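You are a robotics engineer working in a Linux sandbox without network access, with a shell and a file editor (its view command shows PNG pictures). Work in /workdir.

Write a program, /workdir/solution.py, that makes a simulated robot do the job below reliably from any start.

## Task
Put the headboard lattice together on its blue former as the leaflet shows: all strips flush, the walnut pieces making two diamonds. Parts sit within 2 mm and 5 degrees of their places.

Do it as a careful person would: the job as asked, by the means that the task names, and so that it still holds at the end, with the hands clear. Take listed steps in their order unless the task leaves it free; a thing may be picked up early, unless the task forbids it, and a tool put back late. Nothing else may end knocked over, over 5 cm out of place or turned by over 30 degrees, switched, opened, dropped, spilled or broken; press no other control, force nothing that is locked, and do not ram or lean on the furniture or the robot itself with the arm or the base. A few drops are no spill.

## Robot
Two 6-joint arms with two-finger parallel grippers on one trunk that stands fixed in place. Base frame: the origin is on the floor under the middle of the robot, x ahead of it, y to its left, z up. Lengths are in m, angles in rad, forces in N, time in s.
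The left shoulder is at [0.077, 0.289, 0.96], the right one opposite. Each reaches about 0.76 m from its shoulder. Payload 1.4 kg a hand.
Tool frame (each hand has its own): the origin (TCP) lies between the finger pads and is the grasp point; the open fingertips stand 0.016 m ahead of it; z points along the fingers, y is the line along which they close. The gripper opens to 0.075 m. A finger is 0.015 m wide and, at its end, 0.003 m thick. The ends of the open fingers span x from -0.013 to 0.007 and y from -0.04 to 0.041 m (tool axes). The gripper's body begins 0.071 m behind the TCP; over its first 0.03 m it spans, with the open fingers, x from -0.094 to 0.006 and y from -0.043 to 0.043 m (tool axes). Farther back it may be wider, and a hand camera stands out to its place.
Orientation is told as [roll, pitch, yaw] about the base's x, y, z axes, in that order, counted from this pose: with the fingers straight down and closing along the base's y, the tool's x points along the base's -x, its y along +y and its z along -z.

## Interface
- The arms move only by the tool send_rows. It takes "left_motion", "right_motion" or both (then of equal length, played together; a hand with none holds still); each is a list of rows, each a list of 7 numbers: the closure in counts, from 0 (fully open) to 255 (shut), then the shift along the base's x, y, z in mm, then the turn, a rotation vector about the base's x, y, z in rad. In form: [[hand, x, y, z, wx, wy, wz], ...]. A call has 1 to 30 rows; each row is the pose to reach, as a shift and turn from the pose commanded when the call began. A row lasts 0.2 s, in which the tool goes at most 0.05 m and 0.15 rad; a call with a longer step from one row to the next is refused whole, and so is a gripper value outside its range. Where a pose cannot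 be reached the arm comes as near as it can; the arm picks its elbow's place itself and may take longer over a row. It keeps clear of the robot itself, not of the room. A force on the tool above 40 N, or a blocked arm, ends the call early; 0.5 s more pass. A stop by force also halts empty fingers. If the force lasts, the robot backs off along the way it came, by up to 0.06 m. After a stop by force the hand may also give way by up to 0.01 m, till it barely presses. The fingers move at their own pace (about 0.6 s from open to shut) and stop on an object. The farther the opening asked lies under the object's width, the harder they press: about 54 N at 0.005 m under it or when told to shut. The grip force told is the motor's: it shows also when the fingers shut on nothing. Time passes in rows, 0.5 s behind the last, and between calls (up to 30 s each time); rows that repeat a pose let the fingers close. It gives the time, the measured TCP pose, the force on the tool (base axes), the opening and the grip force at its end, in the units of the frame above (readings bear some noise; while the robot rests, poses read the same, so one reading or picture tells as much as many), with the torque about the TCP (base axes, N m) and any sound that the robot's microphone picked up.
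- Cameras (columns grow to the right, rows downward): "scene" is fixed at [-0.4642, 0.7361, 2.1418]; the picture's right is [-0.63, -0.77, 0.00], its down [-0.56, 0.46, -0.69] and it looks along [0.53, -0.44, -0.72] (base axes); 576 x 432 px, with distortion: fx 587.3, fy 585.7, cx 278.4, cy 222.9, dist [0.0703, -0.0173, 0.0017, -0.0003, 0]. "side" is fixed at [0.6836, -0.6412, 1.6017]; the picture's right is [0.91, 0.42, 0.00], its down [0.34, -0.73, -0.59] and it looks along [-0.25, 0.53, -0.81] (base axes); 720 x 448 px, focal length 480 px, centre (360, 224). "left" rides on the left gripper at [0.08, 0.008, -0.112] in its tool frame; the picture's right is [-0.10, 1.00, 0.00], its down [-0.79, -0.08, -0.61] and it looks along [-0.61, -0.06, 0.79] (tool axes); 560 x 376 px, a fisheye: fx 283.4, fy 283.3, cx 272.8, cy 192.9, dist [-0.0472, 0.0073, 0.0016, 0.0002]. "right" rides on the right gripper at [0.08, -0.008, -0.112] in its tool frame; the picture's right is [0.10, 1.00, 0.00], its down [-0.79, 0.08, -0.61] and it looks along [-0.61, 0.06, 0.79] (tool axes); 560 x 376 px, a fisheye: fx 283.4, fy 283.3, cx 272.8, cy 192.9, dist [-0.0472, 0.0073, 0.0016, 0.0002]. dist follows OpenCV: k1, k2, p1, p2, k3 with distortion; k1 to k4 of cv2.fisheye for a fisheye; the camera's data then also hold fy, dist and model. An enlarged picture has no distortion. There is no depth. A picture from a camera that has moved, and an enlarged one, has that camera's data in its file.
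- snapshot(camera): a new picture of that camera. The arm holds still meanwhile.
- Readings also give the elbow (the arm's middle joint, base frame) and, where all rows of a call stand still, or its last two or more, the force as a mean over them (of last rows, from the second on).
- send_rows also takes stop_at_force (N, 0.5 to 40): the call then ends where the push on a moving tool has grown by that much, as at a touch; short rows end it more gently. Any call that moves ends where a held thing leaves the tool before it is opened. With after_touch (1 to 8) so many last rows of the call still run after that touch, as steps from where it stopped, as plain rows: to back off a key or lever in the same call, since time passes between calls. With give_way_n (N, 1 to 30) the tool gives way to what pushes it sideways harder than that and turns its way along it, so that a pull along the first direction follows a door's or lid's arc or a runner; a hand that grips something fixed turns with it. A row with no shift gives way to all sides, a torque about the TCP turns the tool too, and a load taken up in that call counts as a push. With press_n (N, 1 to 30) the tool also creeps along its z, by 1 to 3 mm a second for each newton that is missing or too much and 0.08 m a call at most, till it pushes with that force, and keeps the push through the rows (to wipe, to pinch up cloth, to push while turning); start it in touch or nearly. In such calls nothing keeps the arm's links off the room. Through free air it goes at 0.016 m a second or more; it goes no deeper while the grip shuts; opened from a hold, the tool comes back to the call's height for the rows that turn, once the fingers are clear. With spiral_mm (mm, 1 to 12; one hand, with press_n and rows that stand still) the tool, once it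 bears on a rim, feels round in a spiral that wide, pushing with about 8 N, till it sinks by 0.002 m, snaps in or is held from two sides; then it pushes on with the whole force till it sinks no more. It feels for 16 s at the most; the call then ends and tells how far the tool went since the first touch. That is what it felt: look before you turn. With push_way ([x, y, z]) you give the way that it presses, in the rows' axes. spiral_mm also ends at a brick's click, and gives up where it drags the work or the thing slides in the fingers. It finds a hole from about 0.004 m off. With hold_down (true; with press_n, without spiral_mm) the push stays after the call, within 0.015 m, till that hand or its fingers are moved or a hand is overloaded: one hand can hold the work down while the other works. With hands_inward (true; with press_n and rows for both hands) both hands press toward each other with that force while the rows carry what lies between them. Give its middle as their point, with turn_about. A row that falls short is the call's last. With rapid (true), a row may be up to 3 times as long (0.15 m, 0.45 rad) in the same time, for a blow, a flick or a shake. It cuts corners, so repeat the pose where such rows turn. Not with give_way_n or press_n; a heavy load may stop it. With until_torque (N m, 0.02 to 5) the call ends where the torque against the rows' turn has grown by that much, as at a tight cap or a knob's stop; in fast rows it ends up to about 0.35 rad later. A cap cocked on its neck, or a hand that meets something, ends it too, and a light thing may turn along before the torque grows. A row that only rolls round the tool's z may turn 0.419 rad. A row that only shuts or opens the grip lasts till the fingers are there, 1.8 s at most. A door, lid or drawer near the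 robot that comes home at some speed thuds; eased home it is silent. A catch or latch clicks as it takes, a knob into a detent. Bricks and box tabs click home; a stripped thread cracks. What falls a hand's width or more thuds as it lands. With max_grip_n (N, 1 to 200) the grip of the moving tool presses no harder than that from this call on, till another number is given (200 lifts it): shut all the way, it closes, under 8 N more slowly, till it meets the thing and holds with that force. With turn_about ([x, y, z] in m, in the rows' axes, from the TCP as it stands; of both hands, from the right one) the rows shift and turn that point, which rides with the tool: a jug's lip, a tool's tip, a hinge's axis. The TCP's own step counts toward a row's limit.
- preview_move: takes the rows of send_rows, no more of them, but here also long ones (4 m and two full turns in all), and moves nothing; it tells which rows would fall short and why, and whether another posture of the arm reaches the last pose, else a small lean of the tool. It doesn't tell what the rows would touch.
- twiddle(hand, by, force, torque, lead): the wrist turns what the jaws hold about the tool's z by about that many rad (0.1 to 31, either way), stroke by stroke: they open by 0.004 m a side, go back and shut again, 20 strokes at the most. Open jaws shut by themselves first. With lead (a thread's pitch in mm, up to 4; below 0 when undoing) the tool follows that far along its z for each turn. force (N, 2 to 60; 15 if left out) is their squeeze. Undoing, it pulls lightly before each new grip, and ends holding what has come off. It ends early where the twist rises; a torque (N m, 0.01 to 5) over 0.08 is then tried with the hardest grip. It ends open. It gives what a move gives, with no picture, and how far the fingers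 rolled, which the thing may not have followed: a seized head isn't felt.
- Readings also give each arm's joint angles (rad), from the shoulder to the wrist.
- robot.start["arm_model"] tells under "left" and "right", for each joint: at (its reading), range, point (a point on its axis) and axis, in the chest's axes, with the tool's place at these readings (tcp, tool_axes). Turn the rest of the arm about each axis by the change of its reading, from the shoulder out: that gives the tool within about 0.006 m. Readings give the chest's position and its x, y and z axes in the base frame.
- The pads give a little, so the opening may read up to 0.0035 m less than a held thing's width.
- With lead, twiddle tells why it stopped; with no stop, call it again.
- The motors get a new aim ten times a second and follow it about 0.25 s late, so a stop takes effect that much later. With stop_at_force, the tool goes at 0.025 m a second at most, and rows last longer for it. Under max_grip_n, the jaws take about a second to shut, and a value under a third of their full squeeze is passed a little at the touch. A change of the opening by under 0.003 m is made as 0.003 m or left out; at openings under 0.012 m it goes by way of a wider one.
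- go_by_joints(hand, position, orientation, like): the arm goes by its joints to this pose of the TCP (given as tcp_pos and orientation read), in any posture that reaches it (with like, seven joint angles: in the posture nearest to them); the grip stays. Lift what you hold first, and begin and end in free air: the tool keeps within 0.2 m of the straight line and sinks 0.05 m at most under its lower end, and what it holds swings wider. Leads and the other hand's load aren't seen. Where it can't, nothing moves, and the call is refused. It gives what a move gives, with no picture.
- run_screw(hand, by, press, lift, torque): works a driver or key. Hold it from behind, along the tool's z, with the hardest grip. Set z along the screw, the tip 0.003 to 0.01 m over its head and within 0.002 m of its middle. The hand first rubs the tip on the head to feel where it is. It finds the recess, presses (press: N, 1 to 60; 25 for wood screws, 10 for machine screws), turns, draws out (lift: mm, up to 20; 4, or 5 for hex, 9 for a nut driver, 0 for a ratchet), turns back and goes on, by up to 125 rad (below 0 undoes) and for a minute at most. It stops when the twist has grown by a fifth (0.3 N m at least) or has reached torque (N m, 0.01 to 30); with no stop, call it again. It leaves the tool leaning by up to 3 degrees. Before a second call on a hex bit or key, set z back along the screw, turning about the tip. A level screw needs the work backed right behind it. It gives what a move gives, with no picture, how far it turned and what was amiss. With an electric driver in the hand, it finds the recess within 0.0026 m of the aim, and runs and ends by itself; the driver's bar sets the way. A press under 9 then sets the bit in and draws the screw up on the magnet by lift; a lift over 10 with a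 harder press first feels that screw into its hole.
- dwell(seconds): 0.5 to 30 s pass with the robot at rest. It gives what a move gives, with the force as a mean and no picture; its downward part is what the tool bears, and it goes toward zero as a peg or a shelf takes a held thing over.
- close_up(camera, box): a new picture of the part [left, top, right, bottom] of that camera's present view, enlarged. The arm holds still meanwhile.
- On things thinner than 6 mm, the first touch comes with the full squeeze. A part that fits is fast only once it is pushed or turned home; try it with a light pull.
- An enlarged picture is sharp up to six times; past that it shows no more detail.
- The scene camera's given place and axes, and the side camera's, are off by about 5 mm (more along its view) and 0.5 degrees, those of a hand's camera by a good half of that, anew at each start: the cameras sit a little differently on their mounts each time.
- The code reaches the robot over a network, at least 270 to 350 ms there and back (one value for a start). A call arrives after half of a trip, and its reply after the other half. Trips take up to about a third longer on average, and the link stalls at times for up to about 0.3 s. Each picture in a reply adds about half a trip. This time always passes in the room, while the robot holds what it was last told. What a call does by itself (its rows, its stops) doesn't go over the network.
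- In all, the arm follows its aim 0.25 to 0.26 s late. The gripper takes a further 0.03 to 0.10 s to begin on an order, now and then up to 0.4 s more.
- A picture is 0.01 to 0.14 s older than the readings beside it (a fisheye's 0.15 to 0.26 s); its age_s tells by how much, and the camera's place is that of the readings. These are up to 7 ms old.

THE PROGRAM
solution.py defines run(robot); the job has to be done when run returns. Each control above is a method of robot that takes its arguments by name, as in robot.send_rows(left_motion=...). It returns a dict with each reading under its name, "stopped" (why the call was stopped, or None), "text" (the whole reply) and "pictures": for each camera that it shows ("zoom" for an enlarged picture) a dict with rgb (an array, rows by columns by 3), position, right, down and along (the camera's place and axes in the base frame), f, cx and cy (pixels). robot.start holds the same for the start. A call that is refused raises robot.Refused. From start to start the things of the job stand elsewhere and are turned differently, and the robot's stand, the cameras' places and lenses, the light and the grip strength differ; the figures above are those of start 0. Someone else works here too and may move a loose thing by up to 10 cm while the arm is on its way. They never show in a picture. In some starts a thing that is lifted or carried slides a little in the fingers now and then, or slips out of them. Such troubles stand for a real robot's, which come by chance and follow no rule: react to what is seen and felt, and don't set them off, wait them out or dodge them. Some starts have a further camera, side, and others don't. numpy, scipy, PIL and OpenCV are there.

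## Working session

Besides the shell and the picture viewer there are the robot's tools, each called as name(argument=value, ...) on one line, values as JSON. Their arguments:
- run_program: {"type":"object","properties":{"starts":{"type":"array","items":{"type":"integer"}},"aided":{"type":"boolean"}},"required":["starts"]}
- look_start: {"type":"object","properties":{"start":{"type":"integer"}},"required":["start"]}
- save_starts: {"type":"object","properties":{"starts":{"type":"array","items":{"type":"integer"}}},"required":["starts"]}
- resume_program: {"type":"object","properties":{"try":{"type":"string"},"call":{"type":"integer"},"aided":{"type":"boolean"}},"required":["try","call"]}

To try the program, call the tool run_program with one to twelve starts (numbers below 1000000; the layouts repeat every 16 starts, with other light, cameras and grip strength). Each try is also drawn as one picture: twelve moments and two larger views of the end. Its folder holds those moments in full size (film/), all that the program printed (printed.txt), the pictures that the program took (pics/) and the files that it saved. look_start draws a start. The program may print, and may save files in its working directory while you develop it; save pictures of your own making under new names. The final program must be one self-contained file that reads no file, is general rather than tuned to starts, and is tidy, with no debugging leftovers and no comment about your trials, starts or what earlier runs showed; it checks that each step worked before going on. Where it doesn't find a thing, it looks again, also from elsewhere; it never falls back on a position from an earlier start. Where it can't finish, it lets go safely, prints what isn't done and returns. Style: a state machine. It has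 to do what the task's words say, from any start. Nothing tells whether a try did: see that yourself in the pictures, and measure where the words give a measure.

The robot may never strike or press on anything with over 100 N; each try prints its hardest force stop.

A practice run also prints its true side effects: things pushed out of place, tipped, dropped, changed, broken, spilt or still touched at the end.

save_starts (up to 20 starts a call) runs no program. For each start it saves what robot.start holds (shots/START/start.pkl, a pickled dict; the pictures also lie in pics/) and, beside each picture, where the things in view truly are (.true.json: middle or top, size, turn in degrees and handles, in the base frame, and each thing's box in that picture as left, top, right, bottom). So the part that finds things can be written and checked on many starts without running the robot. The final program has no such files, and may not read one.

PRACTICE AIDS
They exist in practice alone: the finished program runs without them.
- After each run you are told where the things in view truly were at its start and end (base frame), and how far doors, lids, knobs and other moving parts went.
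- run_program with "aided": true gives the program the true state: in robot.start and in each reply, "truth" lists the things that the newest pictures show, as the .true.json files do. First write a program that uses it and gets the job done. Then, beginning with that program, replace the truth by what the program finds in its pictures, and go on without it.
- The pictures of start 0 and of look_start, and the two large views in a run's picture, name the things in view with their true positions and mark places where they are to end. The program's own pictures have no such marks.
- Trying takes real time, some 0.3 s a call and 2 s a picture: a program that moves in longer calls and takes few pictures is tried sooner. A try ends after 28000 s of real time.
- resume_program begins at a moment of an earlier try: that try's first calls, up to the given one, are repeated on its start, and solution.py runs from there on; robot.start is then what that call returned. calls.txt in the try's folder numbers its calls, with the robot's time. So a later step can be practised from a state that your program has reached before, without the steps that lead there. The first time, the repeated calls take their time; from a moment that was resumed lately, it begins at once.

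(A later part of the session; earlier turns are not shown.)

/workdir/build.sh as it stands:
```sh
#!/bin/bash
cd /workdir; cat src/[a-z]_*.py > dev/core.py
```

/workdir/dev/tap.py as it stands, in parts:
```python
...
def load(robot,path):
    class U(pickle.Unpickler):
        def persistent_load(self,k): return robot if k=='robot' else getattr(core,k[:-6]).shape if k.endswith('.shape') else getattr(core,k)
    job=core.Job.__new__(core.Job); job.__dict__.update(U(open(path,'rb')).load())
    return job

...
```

```bash
cd /workdir; cat src/f_plan.py src/g_job.py; cat t12.py
```

```text
# ---------------------------------------------------------------- planning

# Poses in the former's frame: where the parts belong, in the leaflet's order ...
PLACES = {LONG: [level(np.array((x, 0, 10)) * MM, np.pi / 2) for x in (70, 0, -70)],
          SHORT: [level(np.array((0, y, 10)) * MM) for y in (0, 70, -70, 140, -140)],
          DIAGONAL: [level(np.array((x, y, 10)) * MM, np.sign(x) * slant * 45 * DEG)
                     for x in (35, -35) for y, slant in ((-105, 1), (-35, -1), (35, 1), (105, -1))]}
# ... and where one can rest on the work so far, to be taken anew or by the other hand.
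RESTS = {LONG: [level(np.array((x, 0, 19)) * MM, np.pi / 2) for x in (-35, 35)],
         SHORT: [level(np.array((-20, y, 30)) * MM) for y in (-105, -35, 35, 105)],
         DIAGONAL: [level(np.array((x + 15 * sx, y + 15 * sy, 30)) * MM, -sx * sy * 45 * DEG)
                    for x, sx in ((-70, 1), (0, -1)) for y in (-70, 0, 70) for sy in (1, -1)]}
HALF_TURNS = [frame(np.diag(signs)) for signs in ((1., 1, 1), (-1., -1, 1), (1., -1, -1), (-1., 1, -1))]
LEANS = np.arange(-20, 41, 5) * DEG
PLATFORM_EDGE = np.array([0.162, 0.858])  # x and z of the front edge of the robot's own platform
HOPELESS = np.inf


def likenesses(kind):
    """The turns after which a part looks the same."""
    return HALF_TURNS if kind is DIAGONAL else HALF_TURNS[:2]


def face_up(pose):
    """By how many quarter turns about its length a part is rolled from standing upright."""
    return round(np.arctan2(-pose[2, 1], pose[2, 2]) / (np.pi / 2)) % 4


class Grasp:
    """The hand's pose in a part's frame, before the fingers shut (approach) and after (hold)."""

    def __init__(self, kind, face, along, heading, lean, depth, slant=0.0):
        top, self.width = (kind.width, HEIGHT * MM) if face % 2 else (HEIGHT * MM, kind.width)
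        self.play = 8 * MM if face % 2 == 0 else 5 * MM
        if abs(np.sin(heading)) > 0.5:
            self.width, self.play = (PITCH - NOTCH) * MM, 3.5 * MM
        point = np.array([along, 0, top / 2 - depth + 5.5 * MM * abs(np.sin(lean))])
        roll = frame(rot(X * face * np.pi / 2))
        self.hold = roll @ hand_pose(point, heading, lean)
        self.approach = roll @ turn_about(X * slant, point) @ hand_pose(point, heading, lean)
        self.upright = face == 0
        self.cost = 0.3 * (lean / (35 * DEG) - 0.2) ** 2 + 0.3 * abs(along) / kind.length + 2 * abs(slant)


def grasps(kind, face, depth, slants=(0,)):
    """Ways to take a part by one of its four long sides; an upright long strip is taken by two notches."""
    if kind is LONG and face == 0:
        alongs, headings, depth, slants = (-35, 35), (-np.pi / 2, np.pi / 2), 9 * MM, (0,)
    else:
        alongs, headings = (-26, -9, 0, 9, 26) if kind is DIAGONAL else (-35, 35), (0, np.pi)
    return [Grasp(kind, face, along * MM, heading, lean, depth, slant * DEG) for along in alongs
            for heading in headings for slant in slants for lean in (LEANS[4:11:2] if slant else LEANS)]


def edge_points(bodies):
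    return np.vstack([np.zeros((0, 3))] + [apply(pose, shape.points[::2]) for shape, pose in bodies])


def clearance(arm, pose, opening, points):
    """How near the hand and its camera come to any of some points."""
    local = apply(inv(pose), points[np.linalg.norm(points - pose[:3, 3], axis=1) < 0.2])
    faces = np.array(hand_shape(round(opening, 3)).faces)
    hand = (np.tensordot(local, faces[..., :3], (1, 2)) + faces[..., 3]).max(2)
    camera = np.linalg.norm(local - arm.told_mount[:3, 3], axis=1) - 25 * MM
    return min(hand.min(initial=1), camera.min(initial=1))


def pose_cost(arm, pose, opening, points, ground):
    """How awkward it is for an arm to come down to a pose among obstacles."""
    cost = arm.strain(pose) + arm.strain(shift(Z * 0.03) @ pose)
    camera = apply(pose, arm.told_mount[:3, 3])
    if cost > 2 or camera[2] < ground + 0.05:
        return HOPELESS
    told = apply(inv(arm.correction(arm.solve(pose), arm.errors)), camera)
    if np.linalg.norm(np.maximum(told[::2] - PLATFORM_EDGE, 0)) < 0.036 or camera[0] < PLATFORM_EDGE[0]:
        return HOPELESS
    room = clearance(arm, pose, opening, points)
    return cost + 2 * max(0, 1 - room / (6 * MM)) ** 2 if room > -1 * MM else HOPELESS


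class Planner:
    """Weighs the ways in which the arms can bring a loose part of one kind to a place."""

    def __init__(self, arms, kind, former, fixed, loose):
        self.arms, self.kind, self.former, self.loose = arms, kind, former, loose
        self.fixed, self.ground = edge_points(fixed), former[2, 3] - 24 * MM
        self.takings, self.onward = {}, {}

    def setting(self, arm, hold, width, place):
        """The cost of setting a held part down at a place, and that place turned to suit the hand."""
        def cost(at):
            pose = self.former @ at @ hold
            if pose[2, 2] > -0.6:
                return HOPELESS
            return 2 * pose_cost(arm, pose, width + (6 if width > 0.05 else 10) * MM, self.fixed, self.former[2, 3])

        return min(((cost(place @ turn), place @ turn) for turn in likenesses(self.kind)), key=first)

    def taking(self, pose, slants=(0,)):
        """The (cost, arm, grasp) of each way to take the part that lies at a pose."""
        key = pose.tobytes(), slants
        if key not in self.takings:
            face, others = face_up(pose), [(kind.shape, at) for kind, at in self.loose if apart(at, pose) > 1 * MM]
            points, underside = np.vstack([self.fixed, edge_points(others)]), apply(pose, self.kind.shape.corners)[:, 2].min()
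            depth = 7 * MM if face % 2 else 9.5 * MM if self.kind is SHORT or underside < self.ground - 4 * MM else 13 * MM
            ways = [(grasp.cost + pose_cost(arm, pose @ grasp.approach, grasp.width + 2 * grasp.play, points, underside),
                     arm, grasp) for arm in self.arms for grasp in grasps(self.kind, face, depth, slants)]
            self.takings[key] = sorted((way for way in ways if way[0] < HOPELESS), key=first)
        return self.takings[key]

    def direct(self, pose, place):
        """The best (cost, arm, grasp) for bringing a part to its place in one go."""
        best = HOPELESS, None, None
        for cost, arm, grasp in self.taking(pose):
            if grasp.upright and cost < best[0]:
                best = min(best, (cost + self.setting(arm, grasp.hold, grasp.width, place)[0], arm, grasp), key=first)
        return best

    def resting(self, arm, hold, width, place):
        """The best (cost, rest) for putting a held part down on its way to a place."""
        if place.tobytes() not in self.onward:
            rests = [(self.direct(self.former @ rest, place)[0], rest) for rest in RESTS[self.kind]]
            self.onward[place.tobytes()] = sorted(rests, key=first)[:6]
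        best = HOPELESS, None
        for onward, rest in self.onward[place.tobytes()]:
            if onward < best[0]:
                cost, at = self.setting(arm, hold, width, rest)
                best = min(best, (onward + cost / 2, at), key=first)
        return best

    def fetch(self, pose, place):
        """The best (cost, arm, grasp) for a part's first step toward a place."""
        best = self.direct(pose, place)
        for slants in ((0,), (-35, -20, 20, 35)):
            for cost, arm, grasp in self.taking(pose, slants):
                if cost + DETOUR < best[0]:
                    if grasp.upright:
                        cost += self.resting(arm, grasp.hold, grasp.width, place)[0]
                    else:
                        cost += self.passing(arm, grasp.hold, grasp.width, place)[0]
                    best = min(best, (cost + DETOUR, arm, grasp), key=first)
            if best[0] < 2 * DETOUR:
                break
        return best

    def passing(self, arm, hold, width, place):
        return (0 if abs(hold[0, 3]) > 0.02 else HOPELESS), None


DETOUR = 2.0


def first(items):
    return items[0]

# ---------------------------------------------------------------- the job

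PLATE_HEIGHT = 0.763                      # a first guess; the pictures settle it
FORMER_DOUBT = (0.03, 0.03, 0.03, 0.1, 0.1, 0.1)


LONG_PLACES = [level(np.array((x, 0, 10)) * MM, np.pi / 2) for x in (-70, 0, 70)]
SHORT_PLACES = [level(np.array((0, y, 10)) * MM) for y in (0, 140, -140, 70, -70)]
DIAGONAL_PLACES = [level(np.array((x, y, 10)) * MM, np.sign(x) * slant * 45 * DEG)
                   for x in (-35, 35) for y, slant in ((-105, 1), (-35, -1), (35, 1), (105, -1))]


def side_hold(along, heading, lean, roll=0.0):
    """Fingers on the two broad faces of a standing part."""
    return hand_pose((along, 0, (5.5 * np.sin(abs(lean)) - 4.5) * MM), heading, lean, roll)


def tooth_hold(along, heading, lean):
    """Fingers in two notches of a long strip, which leaves the hand free to lean across it."""
    return hand_pose((along, 0, (5.5 * np.sin(abs(lean)) + 2.5) * MM), heading, lean)


class Job:
    def __init__(self, robot):
        readings = dict(robot.start)
        self.left, self.right = self.arms = [Arm(robot, readings, side) for side in ("left", "right")]
        self.former, self.placed = level((0.5, 0, PLATE_HEIGHT)), []

    @property
    def clear_height(self):
        return self.former[2, 3] + 0.075

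    def park(self, arm):
        goal = hand_pose(arm.base * (1, 1, 0) + (0.2, arm.sign * 0.17, PLATE_HEIGHT + 0.19), arm.sign * 30 * DEG)
        if np.linalg.norm(gap(arm.pose, goal)[:3]) > 0.04:
            arm.travel(goal, self.clear_height)

    def use(self, arm):
        self.park(self.left if arm is self.right else self.right)
        return arm

    def find_former(self, arm):
        for x, y, yaw in ((0.38, 0.1, -10), (0.36, -0.08, -20), (0.36, 0.25, 0), (0.25, 0.1, -10)):
            place = (x, arm.sign * y, PLATE_HEIGHT + 0.22)
            arm.travel(hand_pose(place, arm.sign * yaw * DEG, 12 * DEG), self.clear_height)
            picture = arm.look()
            guess = spot_former(picture, PLATE_HEIGHT)
            if guess is not None:
                fit = Fit(picture, [(FORMER, np.eye(4))], guess, FORMER_DOUBT, radius=45)
                if fit.quality > 0.5 and fit.count > 60:
                    return picture, fit
        raise Trouble("the former is not to be seen")

    def calibrate(self):
        calibration = None
        for arm in (self.right, self.left):
            picture, fit = self.find_former(self.use(arm))
            calibration = calibration or Calibration(self.arms, level((*fit.pose[:2, 3], PLATE_HEIGHT), yaw_of(fit.pose)))
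            calibration.add(arm, picture, fit)
            for turn, lean, roll, distance in ((45, 0, 0, 0.2), (50, 20, -20, 0.15), (0, 0, 15, 0.22), (0, 25, 0, 0.15),
                                               (-55, 0, 0, 0.2), (-30, 15, 20, 0.17)):
                target = calibration.former[:3, 3]
                poses = (arm.sighting_pose(target + unit(arm.base - target) * (1, 1, 0) * back, distance,
                                           arm.bearing(target) + arm.sign * turn * DEG,
                                           (lean + more) * DEG, arm.sign * roll * DEG)
                         for back, more in ((0, 0), (0.03, 5), (0.06, 10), (0.1, 10), (0.14, 15)))
                pose = next((pose for pose in poses if arm.strain(pose) < 0.7), None)
                if pose is not None:
                    arm.travel(pose, self.clear_height)
                    picture = arm.look()
                    fit = Fit(picture, [(FORMER, np.eye(4))], calibration.former, FORMER_DOUBT, radius=30)
                    if fit.quality > 0.5 and fit.count > 60:
                        calibration.add(arm, picture, fit)
        self.former = calibration.former
        self.calibration = calibration  # DEV

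    # ---- seeing

    def assembly(self):
        """The former and what is in place on it, in the former's frame."""
        return [(FORMER, np.eye(4))] + [(kind.shape, place) for kind, place in self.placed]

    def known(self):
        return [(shape, self.former @ at) for shape, at in self.assembly()]

    @property
    def board(self):
        """The point of the board under the former's middle."""
        return self.former[:3, 3] - Z * 24 * MM

    def see_former(self, arm, others=()):
        """The former's pose as this arm sees it from where it stands."""
        picture = arm.look()
        for radius, doubt in ((10, 0.005), (30, 0.02)):
            fit = Fit(picture, self.assembly(), self.former, (doubt, doubt, 0.004, 0.015, 0.015, 4 * doubt), others, radius)
            if fit.quality > 0.5 and fit.count > 60:
                self.former = level((*fit.pose[:2, 3], self.former[2, 3]), yaw_of(fit.pose))
                return fit.pose, picture
        raise Trouble("the former is not where it was")

    def see_part(self, arm, kind, pose, radius=12):
        """A loose part's pose from a close look, or None."""
        fit = fit_loose(arm.look(apply(pose, kind.shape.corners)), kind, pose, self.known(), radius)
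        return fit.pose if fit.quality > 0.6 and fit.ends(kind)[1] > 0.4 else None

    def see_hold(self, arm, kind, hold, doubt, picture=None):
        """The hand's pose in the frame of the part that it holds."""
        pose = arm.pose @ inv(hold)
        picture = picture or arm.look(apply(pose, kind.shape.corners))
        fit = Fit(picture, [(kind.shape, np.eye(4))], arm.pose @ inv(hold), doubt, self.known(), 6)
        return inv(fit.pose) @ arm.pose if fit.quality > 0.5 else None

    def survey(self, arm, kind, middle):
        """The poses of the loose parts of a kind that show from above a point of the board."""
        poses = (arm.sighting_pose(middle + X * 0.04, 0.17, 0, lean * DEG) for lean in range(5, 40, 5))
        arm.grip(WIDE)
        arm.travel(next(pose for pose in poses if arm.strain(pose) < 0.7), self.clear_height)
        return [fit.pose for fit in find_parts(arm.look(), kind, middle, 0.32, self.known())]

    # ---- picking up

    def pick(self, arm, kind, pose, hold, width):
        arm.opening = min(WIDE, width + (7 if width > 0.05 else 18) * MM)
        arm.travel(shift(Z * 0.035) @ pose @ hold, self.clear_height)
        pose = self.see_part(arm, kind, pose)
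        arm.settle(shift(Z * 0.022) @ pose @ hold, 2 * MM)
        pose = self.see_part(arm, kind, pose, 6)
        arm.settle(pose @ hold, 1.2 * MM)
        hold = inv(pose) @ arm.pose
        arm.grip(0)
        arm.glide(shift(Z * 0.05) @ arm.pose)
        return hold
import sys,time,json,glob; sys.path.insert(0,'dev')
from core import *
import pickle
np.set_printoptions(precision=2,suppress=True,linewidth=200)
def layout(st):
    s=pickle.load(open('shots/%d/start.pkl'%st,'rb')); T={}
    for f in glob.glob('shots/%d/**/*.true.json'%st,recursive=True):
        j=json.load(open(f))
        for t in (j if isinstance(j,list) else j.get('things',j.get('truth'))):
            T[tuple(t['middle'])]=t
    loose=[]
    for m,t in T.items():
        kind=LONG if 'long' in t['name'] else SHORT if 'short' in t['name'] else DIAGONAL
        yaw=t.get('turn',t.get('turned'))*DEG+(np.pi/2 if kind is SHORT else 0)
        P=level(m,yaw)
        if kind is DIAGONAL and m[2] in (0.734,0.743): P=P@frame(rot(X*np.pi/2))
        loose.append((kind,P))
    L=max([p for k,p in loose if k is LONG],key=lambda p:p[0,3])
    return [Arm(None,dict(s),sd) for sd in('left','right')],level((L[0,3]+0.128,L[1,3],0.763)),loose
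if __name__=='__main__':
    arms,F,loose=layout(0)
    for kind in (LONG,SHORT,DIAGONAL):
      print(kind.name)
      for xc in (0.42,0.44,0.46,0.48,0.51,0.56):
        out=[]
        for y0 in (-0.15,-0.05,0.05):
            F=level((xc,y0,0.763)); fixed=[(FORMER,F)]+[(k.shape,F@p) for k in (LONG,SHORT,DIAGONAL)[:(LONG,SHORT,DIAGONAL).index(kind)] for p in PLACES[k]]
            pl=Planner(arms,kind,F,fixed,[]); o=''
            for place in PLACES[kind]:
                c=[min(g.cost+pl.setting(a,g.hold,g.width,place)[0] for g in grasps(kind,0,0.013 if kind is DIAGONAL else .0095) if g.hold[0,2]>=-1e-6 or kind is LONG) for a in arms]
                o+=' %s%.1f'%('LR'[int(np.argmin(c))],min(c))+('*' if max(c)<1.5 else ' ')
            out.append(o)
        print(xc,'|'.join(out))
```

```bash
cd /workdir; cat dev/tap.py dev/ex.py dev/show.py; cat solution.py; cat lay.py
```

```text
"""dev only: logs calls, fits and prints"""
import sys,pickle,time,copy,os,traceback
os.environ['OMP_NUM_THREADS']='1'
import numpy as np, cv2, core
cv2.setNumThreads(1)
np.set_printoptions(precision=2,suppress=True,linewidth=200)
OUT=None
def say(*a):
    global OUT
    if OUT is None: OUT=open('out.txt','w',buffering=1)
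    print(*a,file=OUT)
class Tap:
    def __init__(s,robot):
        s.r=robot; s.start=robot.start; s.Refused=robot.Refused; s.n=0; s.f=open('calls.pkl','wb'); s.dump('start',{},robot.start); s.truth=robot.start.get('truth'); s.clock=robot.start.get('clock')
    def dump(s,name,kw,r):
        r=dict(r)
        if name!='start' and r.get('pictures'): r['pictures']={c:{k:v for k,v in p.items() if k!='rgb'} for c,p in r['pictures'].items()}
        pickle.dump((name,kw,r),s.f); s.f.flush()
    def __getattr__(s,name):
        fn=getattr(s.r,name)
        def call(**kw):
            r=fn(**kw); s.n+=1; N[0]=s.n; s.dump(name,kw,r); s.clock=r.get('clock',s.clock)
            if r.get('truth'): s.truth=r['truth']
            if r.get('stopped'): say('#%d'%s.n,'STOP',r['stopped'])
            return r
        return call
N=[0]
FITS=[]
_init=core.Fit.__init__
def init(self,picture,group,guess,doubt,others=(),radius=12):
    t=time.process_time(); _init(self,picture,group,guess,doubt,others,radius)
    d=core.gap(guess,self.pose); R=guess[:3,:3]
    name={id(core.FORMER):'former',id(core.LONG.shape):'long',id(core.SHORT.shape):'short',id(core.DIAGONAL.shape):'diag'}.get(id(group[0][0]),'?')
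    if VERBOSE[0]: say('#%d'%N[0],'fit',name,'q %.2f n %d'%(self.quality,self.count),'' if name=='former' or not self.count else 'e %.1f %.1f'%tuple(self.ends({'long':core.LONG,'short':core.SHORT,'diag':core.DIAGONAL}[name])),'at',self.pose[:3,3]*1000,'d',R.T@d[:3]*1000,np.degrees(R.T@d[3:]),'%.2fs'%(time.process_time()-t))
    if self.count:
        with open('fits.pkl','ab') as f: pickle.dump(dict(n=N[0],name=name,q=self.quality,uv=self.pixels.astype(np.float32),good=self.good.astype(np.float32),seen=self.seen,pose=self.pose,cam=picture.pose,hand=picture.hand[1]),f)
core.Fit.__init__=init
VERBOSE=[True]
def guard(fn):
    def run(robot):
        try: fn(Tap(robot))
        except BaseException: say(traceback.format_exc()); raise
    return run
def save(job,name):
    st=dict(job.__dict__); st.pop('calibration',None)
    class P(pickle.Pickler):
        def persistent_id(self,o):
            if isinstance(o,Tap): return 'robot'
            for k in ('LONG','SHORT','DIAGONAL','FORMER'):
                if o is getattr(core,k): return k
                if k!='FORMER' and o is getattr(core,k).shape: return k+'.shape'
    for a in job.arms: a.readings.pop('pictures',None)
    with open('state_%s.pkl'%name,'wb') as f: P(f).dump(st)
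    say('== saved',name,'at call',N[0])
def load(robot,path):
    class U(pickle.Unpickler):
        def persistent_load(self,k): return robot if k=='robot' else getattr(core,k[:-6]).shape if k.endswith('.shape') else getattr(core,k)
    job=core.Job.__new__(core.Job); job.__dict__.update(U(open(path,'rb')).load())
    return job

_find=core.find_parts
def find(picture,kind,*a):
    v=VERBOSE[0]; VERBOSE[0]=False; t=time.process_time(); r=_find(picture,kind,*a); VERBOSE[0]=v
    say('#%d'%N[0],'found',kind.name,'%.1fs'%(time.process_time()-t),*['[%.0f %.0f %.0f y%.0f up%.1f q%.2f]'%(*f.pose[:3,3]*1000,np.degrees(core.yaw_of(f.pose)),f.pose[2,2],f.quality) for f in r]); return r
core.find_parts=find
def six(A,B):
    """B in A's frame, mm/deg"""
    D=core.inv(A)@B; return ' '.join('%6.2f'%v for v in D[:3,3]*1000)+' |'+' '.join('%6.2f'%v for v in np.degrees(core.rotvec(D[:3,:3])))
from tap import *
from core import *
fm=lambda d:'x%5.1f A%5.1f %5.1f B%5.1f %5.1f r%5.1f'%tuple(list(d.values())[:6])
class S(Seating):
    loud=True
    def __init__(s,job,arm,kind,at,hold,signs):
        super().__init__(arm,kind,job.former@at,hold,signs); s.job,s.at=job,at
    def p(s,tag,*moves):
        r=s.play(*moves); a=s.arm; R=(s.place@s.mirror)[:3,:3]
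        if s.loud: say('#%-3d %-7s'%(N[0],tag),fm(r),' f %4.1f %4.1f %4.1f'%tuple(R.T@np.array(a.readings.get(a.side+'_mean force',(0,0,0)))))
        return r
    def see(s,tag='see',update=False,doubt=(.002,.002,.002,.05,.03,.02),quiet=False):
        a=s.arm; v=VERBOSE[0]; VERBOSE[0]=False
        P=a.pose@inv(s.hold); F0=s.place@inv(s.at)
        F,pic=s.job.see_former(a,[(s.kind.shape,P)])
        f=Fit(pic,[(s.kind.shape,np.eye(4))],a.pose@inv(s.hold),doubt,[(sh,F@at) for sh,at in s.job.assembly()],6)
        old=s.place,s.hold; s.place,s.hold=F@s.at,inv(f.pose)@a.pose; r=s.now()
        if not quiet: say('#%-3d %-7s'%(N[0],tag),fm(r),' q %.2f'%f.quality,' dF %.1f %.1f %.1f'%tuple(gap(F0,F)[:3]/MM),' dH %.1f %.1f'%(np.linalg.norm(gap(P,f.pose)[:3])/MM,np.linalg.norm(gap(P,f.pose)[3:])/DEG))
        VERBOSE[0]=v
        if not update: s.place,s.hold=old
        return r
def seat_long(job,arm,place,hold,signs=(1,1)):
    e=S(job,arm,LONG,place,hold,signs)
    arm.travel(e.hand_at((-5,-5,24,-5,36,-6)),job.clear_height-0.02); e.see(update=True); e.start()
    e.p('hover',(5,dict(x=-5,ya=-5,za=16,yb=-5,zb=28,roll=-6))); e.start()
    e.p('A',(6,dict(x=-5,ya=-5,za=8,yb=-5,zb=20,roll=-6,fza=-1)),(14,dict(ya=2,za=5,fya=1.2)))
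    e.p('along',(10,dict(x=0.5,ya=0,za=2,zb=16,roll=-4,fya=0,fza=-0.5,fx=2.5)))
    e.p('B',(8,dict(zb=9,fzb=-1.2)),(14,dict(yb=2,zb=6,fyb=1.5)))
    e.p('home',(8,dict(yb=0,za=0,zb=0,roll=0,fyb=0,fza=-2,fzb=-2)),(5,dict(x=0,fx=0,fza=-.5,fzb=-.5))); e.see()
    arm.grip(0.0655); arm.glide(shift(Z*0.04)@arm.pose)
    job.placed.append((LONG,place))
import sys; sys.path.insert(0,'/workdir/dev'); sys.path.insert(0,'/workdir')
import pickle,glob,numpy as np,cv2
from mont import mont
def stream(f):
    out=[]
    try:
        with open(f,'rb') as h:
            while True: out.append(pickle.load(h))
    except (EOFError,FileNotFoundError,pickle.UnpicklingError): return out
def rundir(r): return r if '/' in r else glob.glob('/workdir/runs/%s*'%r.replace(':','_start'))[0] if ':' not in r else '/workdir/runs/'+r.replace(':','_start')
def picfiles(d):
    calls=stream(d+'/calls.pkl'); ns=[i for i,c in enumerate(calls) if c[0] in('snapshot','close_up')]
    fs=sorted([f for f in glob.glob(d+'/pics/*.png')],key=lambda f:int(f.split('/')[-1].split('_')[0]))
    fs=[f for f in fs if not f.split('/')[-1].startswith('000')]
    return dict(zip(ns,fs[-len(ns):] if len(fs)>len(ns) else fs))
def overlay(d,n,k=1,crop=None,marks=True,fits=None,pf=None):
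    pf=pf or picfiles(d); n=min(pf,key=lambda m:abs(m-n)); im=cv2.imread(pf[n]); x0=y0=0
    if crop: x0,y0,x1,y1=crop; im=im[y0:y1,x0:x1]
    im=cv2.resize(im,None,fx=k,fy=k,interpolation=cv2.INTER_CUBIC)
    if marks:
      for f in fits or stream(d+'/fits.pkl'):
        if f['n']==n and f['q']>=marks-1:
            for uv,g in zip(f['uv'],f['good']):
                p=(uv-(x0,y0)+.5)*k-.5; cv2.circle(im,(int(p[0]*16),int(p[1]*16)),int(7*max(k,1.5)),(0,255,0) if g>0.5 else (0,0,255),-1,cv2.LINE_AA,4)
    cv2.putText(im,'#%d'%n,(3,14),0,0.5,(0,255,255),1); return im
if __name__=='__main__':
    # show.py run:start cols scale marks(0 none, 1+minq) crop|- n...
    d=rundir(sys.argv[1]); crop=None if sys.argv[5]=='-' else [int(v) for v in sys.argv[5].split(',')]
    fits=stream(d+'/fits.pkl'); pf=picfiles(d)
    mont([overlay(d,int(n),float(sys.argv[3]),crop,float(sys.argv[4]),fits,pf) for n in sys.argv[6:]],'/workdir/v/a.png',int(sys.argv[2]),1.0)
import sys; sys.path.insert(0,'/workdir/dev')
from ex import *
@guard
def run(robot):
    job=load(robot,'/workdir/runs/010_start10/state_held.pkl'); arm=job.left
    for a in job.arms: a.wrist=a.pivots[5]+a.axes[5]*((a.pivots[4]-a.pivots[5])@a.axes[5])
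    seat_long(job,arm,LONG_PLACES[0],job.hold)
    VERBOSE[0]=False
    poses=job.survey(arm,LONG,job.board+(-0.17,0.03,0))
    arm=job.use(job.right)
    for i,pose in enumerate(sorted(poses,key=lambda p:-p[0,3])):
        if pose[1,0]<0: pose=pose@level((0,0,0),np.pi)
        hold=job.pick(arm,LONG,pose,tooth_hold(-0.035,-np.pi/2,(12,0)[i]*DEG),0.0595)
        seat_long(job,arm,LONG_PLACES[2-i],hold,(-1,1))
    save(job,'longs')
    arm=job.use(job.left)
    poses=job.survey(arm,SHORT,job.board+(-0.06,0.28,0))
    pose=min(poses,key=lambda p:p[1,3])
    if pose[0,0]<0: pose=pose@level((0,0,0),np.pi)
    hold=job.pick(arm,SHORT,pose,shift(Z*0.004)@side_hold(-0.035,0,25*DEG),0.010)
    say('width',arm.reading('gripper_width'))
    e=S(job,arm,SHORT,SHORT_PLACES[0],hold,(1,1))
    arm.travel(e.hand_at((0,0,35,0,35,0)),job.clear_height-0.01); VERBOSE[0]=True; e.see(update=True)
    job.hold=e.hold; job.shorts=poses; save(job,'short')
import json,glob,pickle,numpy as np,cv2
for s in range(16):
    d=pickle.load(open(f'shots/{s}/start.pkl','rb'))
    th={}
    for f in glob.glob(f'shots/{s}/pics/*.true.json'):
        for t in json.load(open(f))['things']:
            th[(t['name'],tuple(t['centre']))]=t
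    print('start',s,list(d['pictures']),d['left_tcp_pos'],d['right_tcp_pos'],d['chest position'], np.round(d['chest axes'][0],3))
    for n in sorted(set(k[0] for k in th)):
        print('  ',n,[t['size'] for k,t in th.items() if k[0]==n][0],[(t['centre'],t['yaw']) for k,t in th.items() if k[0]==n])
```

```bash
cd /workdir; sed -i "s/T\[tuple(t\['middle'\])\]=t/T[tuple(t['centre'])]=t/; s/t.get('turn',t.get('turned'))/t['yaw']/" t12.py; python - <<'E'
import json,glob
for s in range(16):
    th={}
    for f in glob.glob(f'shots/{s}/pics/*.true.json'):
        for t in json.load(open(f))['things']:
            th[(t['name'],tuple(t['centre']))]=t
    if s==0: print(set(k[0] for k in th)); print(list(th.values())[0])
    def f(key): return ' '.join('(%d,%d,%d,%d°%s)'%(t['centre'][0]*1000,t['centre'][1]*1000,t['centre'][2]*1000,t['yaw'],'' if abs(t['tilt'])<1 else ',t%d'%t['tilt']) for k,t in sorted(th.items(),key=lambda kt:kt[0][1]) if key in k[0])
    print(s,'L',f('long')[:22],'S',f('short')[:24],len([k for k in th if 'short' in k[0]]),'W',' '.join('(%d,%d,%d,%d)'%(t['centre'][0]*1000,t['centre'][1]*1000,t['centre'][2]*1000,t['yaw']) for k,t in sorted(th.items(),key=lambda kt:kt[0][1]) if 'long' not in k[0] and 'short' not in k[0]))
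E
./build.sh; time python t12.py
```

```text
{'short lattice strip', 'long lattice strip', 'walnut diagonal'}
{'name': 'long lattice strip', 'centre': [0.35, 0.0, 0.749], 'size': [0.33, 0.01, 0.02], 'yaw': -90.0, 'tilt': 0, 'foot_top_z': [0.739, 0.759], 'box': [84, 93, 324, 140]}
0 L (350,0,749,-90°) (391, S (483,254,749,93°) (500,2 5 W (340,-346,749,122) (352,-237,749,-43) (411,-225,749,-87) (428,-313,749,177) (560,-336,749,0) (560,-296,749,0) (610,-243,749,6) (659,-347,749,143)
1 L (400,0,749,-90°) (441, S (550,216,749,-90°) (550, 5 W (384,-258,749,-82) (427,-294,749,-89) (448,-199,749,-9) (490,-296,749,0) (497,-373,734,-4) (616,-344,749,9) (689,-225,749,171) (695,-296,749,6)
2 L (242,-59,749,84°) (291 S (400,116,749,-90°) (400, 5 W (233,-310,749,161) (241,-398,749,-141) (264,-481,734,176) (328,-326,749,-34) (340,-396,749,0) (472,-452,749,-44) (528,-318,749,176) (547,-458,749,127)
3 L (300,-50,749,-90°) (34 S (365,172,749,-96°) (450, 5 W (279,-375,749,16) (362,-399,749,65) (390,-306,749,0) (390,-266,749,0) (485,-329,749,145) (499,-398,749,-143) (510,-266,749,0) (607,-313,749,22)
4 L (400,-100,749,-90°) (4 S (508,110,749,84°) (550,1 5 W (383,-317,749,-146) (409,-427,749,-16) (482,-359,749,125) (525,-458,749,-177) (535,-359,749,87) (610,-356,749,0) (695,-341,749,110) (698,-448,749,93)
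5 L (300,-150,749,-90°) (3 S (450,66,749,-90°) (450,1 5 W (269,-450,740,41) (356,-464,749,72) (390,-406,749,0) (390,-366,749,0) (466,-472,749,-174) (510,-366,749,0) (513,-541,745,64) (572,-450,749,89)
6 L (350,50,749,-90°) (391 S (500,266,749,-90°) (500, 5 W (353,-262,749,-71) (377,-177,749,5) (471,-290,749,67) (560,-206,749,0) (561,-324,740,165) (566,-256,749,-38) (588,-170,749,4) (646,-254,749,103)
7 L (300,0,749,-90°) (341, S (450,216,749,-90°) (450, 5 W (307,-254,749,-173) (340,-206,749,171) (365,-368,740,-180) (427,-292,749,175) (444,-238,749,-37) (532,-388,740,147) (591,-247,749,98) (603,-363,748,110)
8 L (350,0,749,-90°) (391, S (438,207,749,95°) (494,2 5 W (355,-235,749,-13) (356,-326,749,74) (444,-380,734,167) (458,-280,749,85) (491,-237,749,88) (557,-292,749,-107) (618,-388,740,145) (644,-307,749,120)
9 L (350,-100,749,-90°) (3 S (446,163,749,-85°) (462, 5 W (338,-439,749,-143) (338,-313,749,29) (341,-373,749,153) (441,-476,734,175) (469,-387,749,35) (536,-349,749,-93) (654,-394,749,-75) (737,-402,740,-40)
10 L (250,-50,749,-90°) (29 S (332,289,749,97°) (400,1 5 W (238,-348,749,173) (268,-279,749,-86) (302,-392,749,97) (345,-358,749,72) (387,-339,749,-102) (444,-252,749,-177) (480,-424,740,-7) (510,-285,749,-86)
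11 L (404,-215,749,87°) (44 S (550,166,749,-90°) (550, 5 W (486,-431,740,-179) (490,-346,749,0) (490,-306,749,0) (490,-266,749,0) (610,-346,749,0) (610,-306,749,0) (619,-271,749,20) (651,-430,739,-146)
12 L (400,50,749,-90°) (441 S (550,266,749,-90°) (550, 5 W (426,-244,749,91) (428,-135,749,0) (502,-185,749,43) (555,-286,749,29) (558,-197,749,92) (615,-200,749,47) (652,-290,749,37) (703,-189,749,45)
13 L (359,-309,749,89°) (39 S (500,116,749,-90°) (500, 5 W (430,-419,749,-174) (440,-316,749,0) (506,-348,749,-169) (510,-472,734,2) (560,-436,749,0) (584,-375,749,-78) (653,-351,749,136) (660,-460,743,81)
14 L (350,-100,749,-90°) (3 S (500,116,749,-90°) (500, 5 W (351,-367,749,105) (374,-470,740,180) (403,-433,749,177) (470,-360,749,-48) (475,-470,740,-3) (582,-332,749,-5) (596,-375,749,1) (631,-483,745,-53)
15 L (300,-100,749,-90°) (3 S (450,116,749,-90°) (450, 5 W (300,-476,740,-167) (313,-393,749,88) (390,-396,749,0) (458,-474,740,1) (473,-385,749,-55) (510,-316,749,0) (567,-445,749,65) (609,-345,749,43)
long strip
0.42  R0.0* R0.0* R0.0*| R0.0* R0.0* L0.0*| L0.0* L0.0* L0.0*
0.44  R0.0  R0.0* R0.0*| R0.1* R0.0* L0.0*| L0.1* L0.0* L0.0*
0.46  R0.0  R0.0* R0.0*| R0.1* R0.0* L0.0*| L0.1* L0.0* L0.0*
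0.48  R0.1  R0.0* R0.0*| R0.1* R0.0* R0.0*| L0.1* L0.0* L0.0*
0.51  R0.1  R0.0  R0.0*| R0.2* R0.1* R0.0*| L0.2* L0.1* L0.0*
0.56  R0.2  R0.1  R0.0*| R0.3  R0.1* R0.0*| L0.3  L0.1* L0.0*
short strip
0.42  R0.1* R0.1* R0.1  L2.6  R2.6 | R0.1* L0.1* R0.1* L2.6  R2.6 | L0.1* L0.1* L0.1* L2.6  L2.6 
0.44  R0.1* R0.1* R0.1  L2.6  R2.6 | R0.1* L0.1* R0.1* L2.6  R2.6 | L0.1* L0.1* R0.1* L2.6  L2.6 
0.46  R0.1* R0.1* R0.1  L2.6  R2.6 | R0.1* L0.1* R0.1* L2.6  R2.6 | L0.1* L0.1* R0.1* L2.6  L2.6 
0.48  R0.1* R0.1* R0.1  L2.6  R2.6 | R0.1* L0.1* R0.1* L2.6  R2.6 | L0.1* L0.1* R0.1* L2.6  R2.6 
0.51  R0.1  R0.1* R0.1  L2.6  R2.6 | R0.1* L0.1* R0.1* L2.6  R2.6 | L0.1* L0.1* R0.1* L2.6  R2.6 
0.56  R0.1  R0.1* R0.1  R2.6  R2.6 | R0.1* L0.2* R0.1  L2.6  R2.6 | L0.1* L0.1  R0.2* L2.6  R2.6 
walnut piece
0.42  R0.0  R0.0* R0.0  R0.0* R0.0  R0.0  R0.0* L0.0*| R0.0  R0.0* R0.0* L0.0  R0.0* R0.0* R0.0* L0.0*| R0.0  L0.0* L0.0* L0.0  R0.0* L0.0* L0.0* L0.0*
0.44  R0.0  R0.0  R0.0  R0.0* R0.0  R0.0  R0.0* R0.0*| R0.0  R0.0* R0.0  L0.0  R0.0* R0.0  R0.0* L0.0*| R0.0  L0.0  L0.0* L0.0  R0.0* L0.0* L0.0  L0.0*
0.46  R0.0  R0.0  R0.0  L0.2* R0.0  R0.0  R0.0* R0.0*| R0.0  R0.0* R0.0  L0.0  R0.0* R0.0  R0.0* L0.0*| R0.0  L0.0  L0.0* L0.0  R0.0* L0.0* L0.0  L0.0*
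0.48  R0.0  R0.0  R0.0  L0.2* R0.0  R0.0  R0.0* R0.0 | R0.0  R0.1* R0.1  L0.0  R0.0* R0.0  R0.0* L0.0*| R0.0  L0.1  L0.1* L0.0  R0.0* L0.0* L0.0  L0.0*
0.51  R0.0  R0.0  R0.0  L0.3  R0.0  R0.0  R0.0* R0.0 | R0.0  R0.5* R0.1  L0.1  R0.0* R0.0  L0.0* L0.0*| R0.1  L0.2  L0.5* L0.0  R0.0* R0.0* L0.0  L0.0*
0.56  R0.1  R0.3  R0.2  L1.6  R0.0  R0.0  R0.1* R0.1 | R0.1  L6.0  R0.4  L0.3  R0.0  R0.0  L0.2  R0.2*| R0.3  L0.4  R6.0  L0.2  L0.2* R0.1  L0.0  L0.0 
real	0m51.029s
user	0m48.511s
sys	0m1.762s
```

View /workdir/start0/pics/000_side.png

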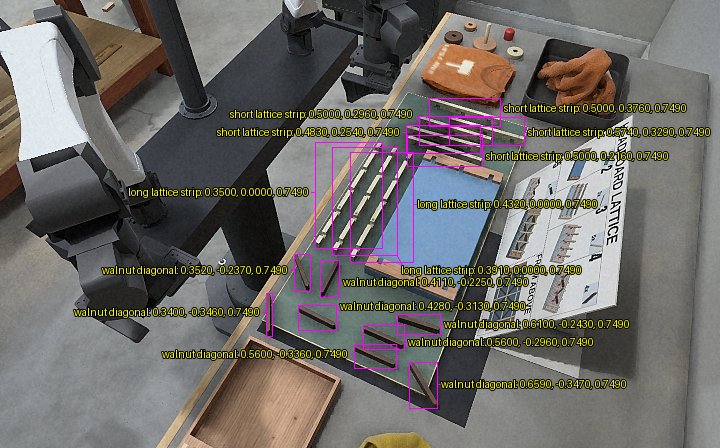

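```bash
cd /workdir; ls runs | tail -12; ls runs/*/state* ; tail -25 runs/019*/out.txt | cut -c1-200; tail -3 runs/019*/calls.txt | cut -c1-200
```

```text
009_start5
009_start9
010_start10
011_start10
012_start10
013_start10
014_start10
015_start10
016_start10
017_start10
018_start10
019_start10
runs/008_start2/state_cal.pkl
runs/008_start4/state_cal.pkl
runs/009_start0/state_cal.pkl
runs/009_start1/state_cal.pkl
runs/009_start10/state_cal.pkl
runs/009_start13/state_cal.pkl
runs/009_start5/state_cal.pkl
runs/009_start9/state_cal.pkl
runs/010_start10/state_cal.pkl
runs/010_start10/state_held.pkl
#28  see     x -6.8 A -3.3  29.5 B -3.6  42.7 r -7.3  q 0.65  dF 3.2 1.2 0.9  dH 1.1 0.6
#29  hover   x -4.9 A -5.0  18.0 B -4.9  28.3 r -6.3  f  0.2  0.8 -0.4
#30  A       x -4.9 A  0.0  -0.1 B -5.7  16.2 r -5.5  f  1.3  1.2 -0.1
#31  along   x  2.6 A -0.6  -0.2 B -6.4   9.9 r -3.7  f -1.3  3.9 -0.1
#32  B       x  1.8 A  0.3  -1.0 B -2.3   8.2 r -3.1  f -0.8  1.3  3.5
#33 STOP stopped in row 8 (right hand): the held thing left the tool; the commanded pose is now the measured one
Traceback (most recent call last):
  File "/workdir/dev/tap.py", line 41, in run
    try: fn(Tap(robot))
         ~~^^^^^^^^^^^^
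  File "solution.py", line 14, in run
    seat_long(job,arm,LONG_PLACES[2-i],hold,(-1,1))
    ~~~~~~~~~^^^^^^^^^^^^^^^^^^^^^^^^^^^^^^^^^^^^^^
  File "/workdir/dev/ex.py", line 29, in seat_long
    e.p('home',(8,dict(yb=0,za=0,zb=0,roll=0,fyb=0,fza=-2,fzb=-2)),(5,dict(x=0,fx=0,fza=-.5,fzb=-.5))); e.see()
    ~~~^^^^^^^^^^^^^^^^^^^^^^^^^^^^^^^^^^^^^^^^^^^^^^^^^^^^^^^^^^^^^^^^^^^^^^^^^^^^^^^^^^^^^^^^^^^^^^^
  File "/workdir/dev/ex.py", line 9, in p
    r=s.play(*moves); a=s.arm; R=(s.place@s.mirror)[:3,:3]
  File "/workdir/dev/core.py", line 849, in play
    self.arm.play(path + path[-1:] * 2)
    ~~~~~~~~~~~~~^^^^^^^^^^^^^^^^^^^^^^
  File "/workdir/dev/core.py", line 648, in play
    raise Trouble(f"the {self.side} arm was stopped: {stopped}")
core.Trouble: the right arm was stopped: stopped in row 8 (right hand): the held thing left the tool; the commanded pose is now the measured one

78 166.2 s send_rows
79 171.8 s send_rows
80 175.0 s send_rows
```

```bash
cd /workdir; ls -t v | head -40; ls runs/001*/pics | head -20
```

```text
a.png
b.png
m1.png
m0.pngls: cannot access 'runs/001*/pics': No such file or directory
```

```bash
cd /workdir; ls runs | head -30; python - <<'E'
import cv2,glob
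fs=sorted(glob.glob('runs/00[0-3]*/pics/*zoom*.png'))
print(len(fs),fs[:30])
E
```

```text
002_start11
003_start10
004_start10
005_start10
005_start2
005_start7
006_start2
007_start2
008_start2
008_start4
009_start0
009_start1
009_start10
009_start13
009_start5
009_start9
010_start10
011_start10
012_start10
013_start10
014_start10
015_start10
016_start10
017_start10
018_start10
019_start10
17 ['runs/002_start11/pics/002_zoom.png', 'runs/002_start11/pics/003_zoom.png', 'runs/002_start11/pics/004_zoom.png', 'runs/002_start11/pics/005_zoom.png', 'runs/002_start11/pics/006_zoom.png', 'runs/002_start11/pics/007_zoom.png', 'runs/002_start11/pics/008_zoom.png', 'runs/002_start11/pics/010_zoom.png', 'runs/003_start10/pics/004_zoom.png', 'runs/003_start10/pics/008_zoom.png', 'runs/003_start10/pics/011_zoom.png', 'runs/003_start10/pics/015_zoom.png', 'runs/003_start10/pics/018_zoom.png', 'runs/003_start10/pics/022_zoom.png', 'runs/003_start10/pics/025_zoom.png', 'runs/003_start10/pics/029_zoom.png', 'runs/003_start10/pics/033_zoom.png']
```

```bash
cd /workdir; python - <<'E'
import cv2,glob,numpy as np
fs=sorted(glob.glob('runs/002_start11/pics/*zoom*.png'))
ims=[cv2.resize(cv2.imread(f),(480,320)) for f in fs]
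cv2.imwrite('v/a.png',np.vstack([np.hstack(ims[:4]),np.hstack(ims[4:8])]))
E
```

```text
(no output)
```

View /workdir/v/a.png

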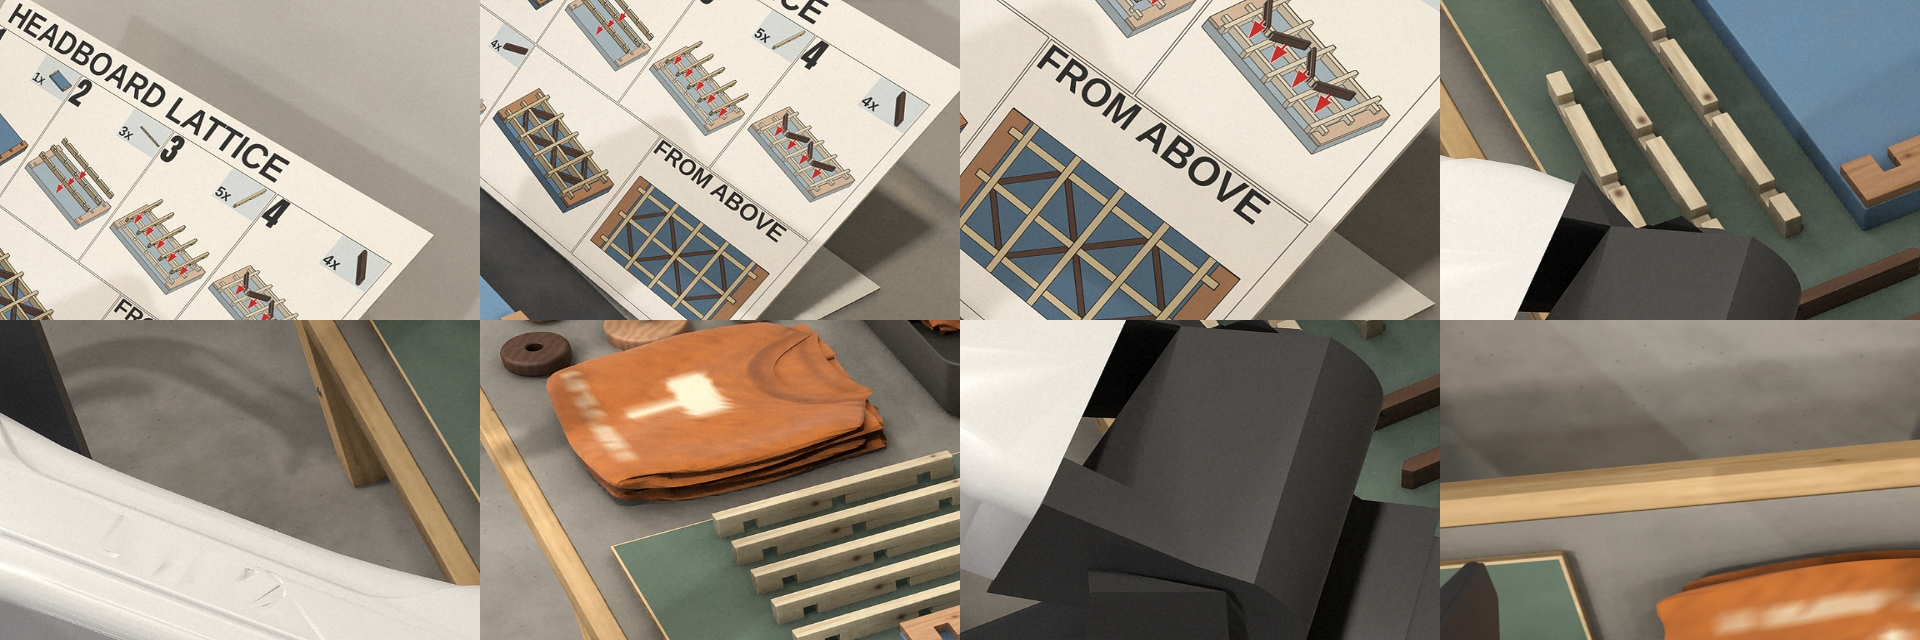

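```bash
cd /workdir; python - <<'E'
import cv2,glob,numpy as np
a=cv2.imread('runs/002_start11/pics/004_zoom.png'); b=cv2.imread('runs/002_start11/pics/003_zoom.png'); print(a.shape,b.shape)
h,w=a.shape[:2]
A=cv2.resize(a[:int(h*.52),int(w*.48):int(w*.95)],(700,520),interpolation=cv2.INTER_CUBIC)
h,w=b.shape[:2]
B=cv2.resize(b[int(h*.22):int(h*.72),:int(w*.4)],(620,520),interpolation=cv2.INTER_CUBIC)
cv2.imwrite('v/a.png',np.hstack([A,B]))
E
```

```text
(435, 576, 3) (435, 576, 3)
```

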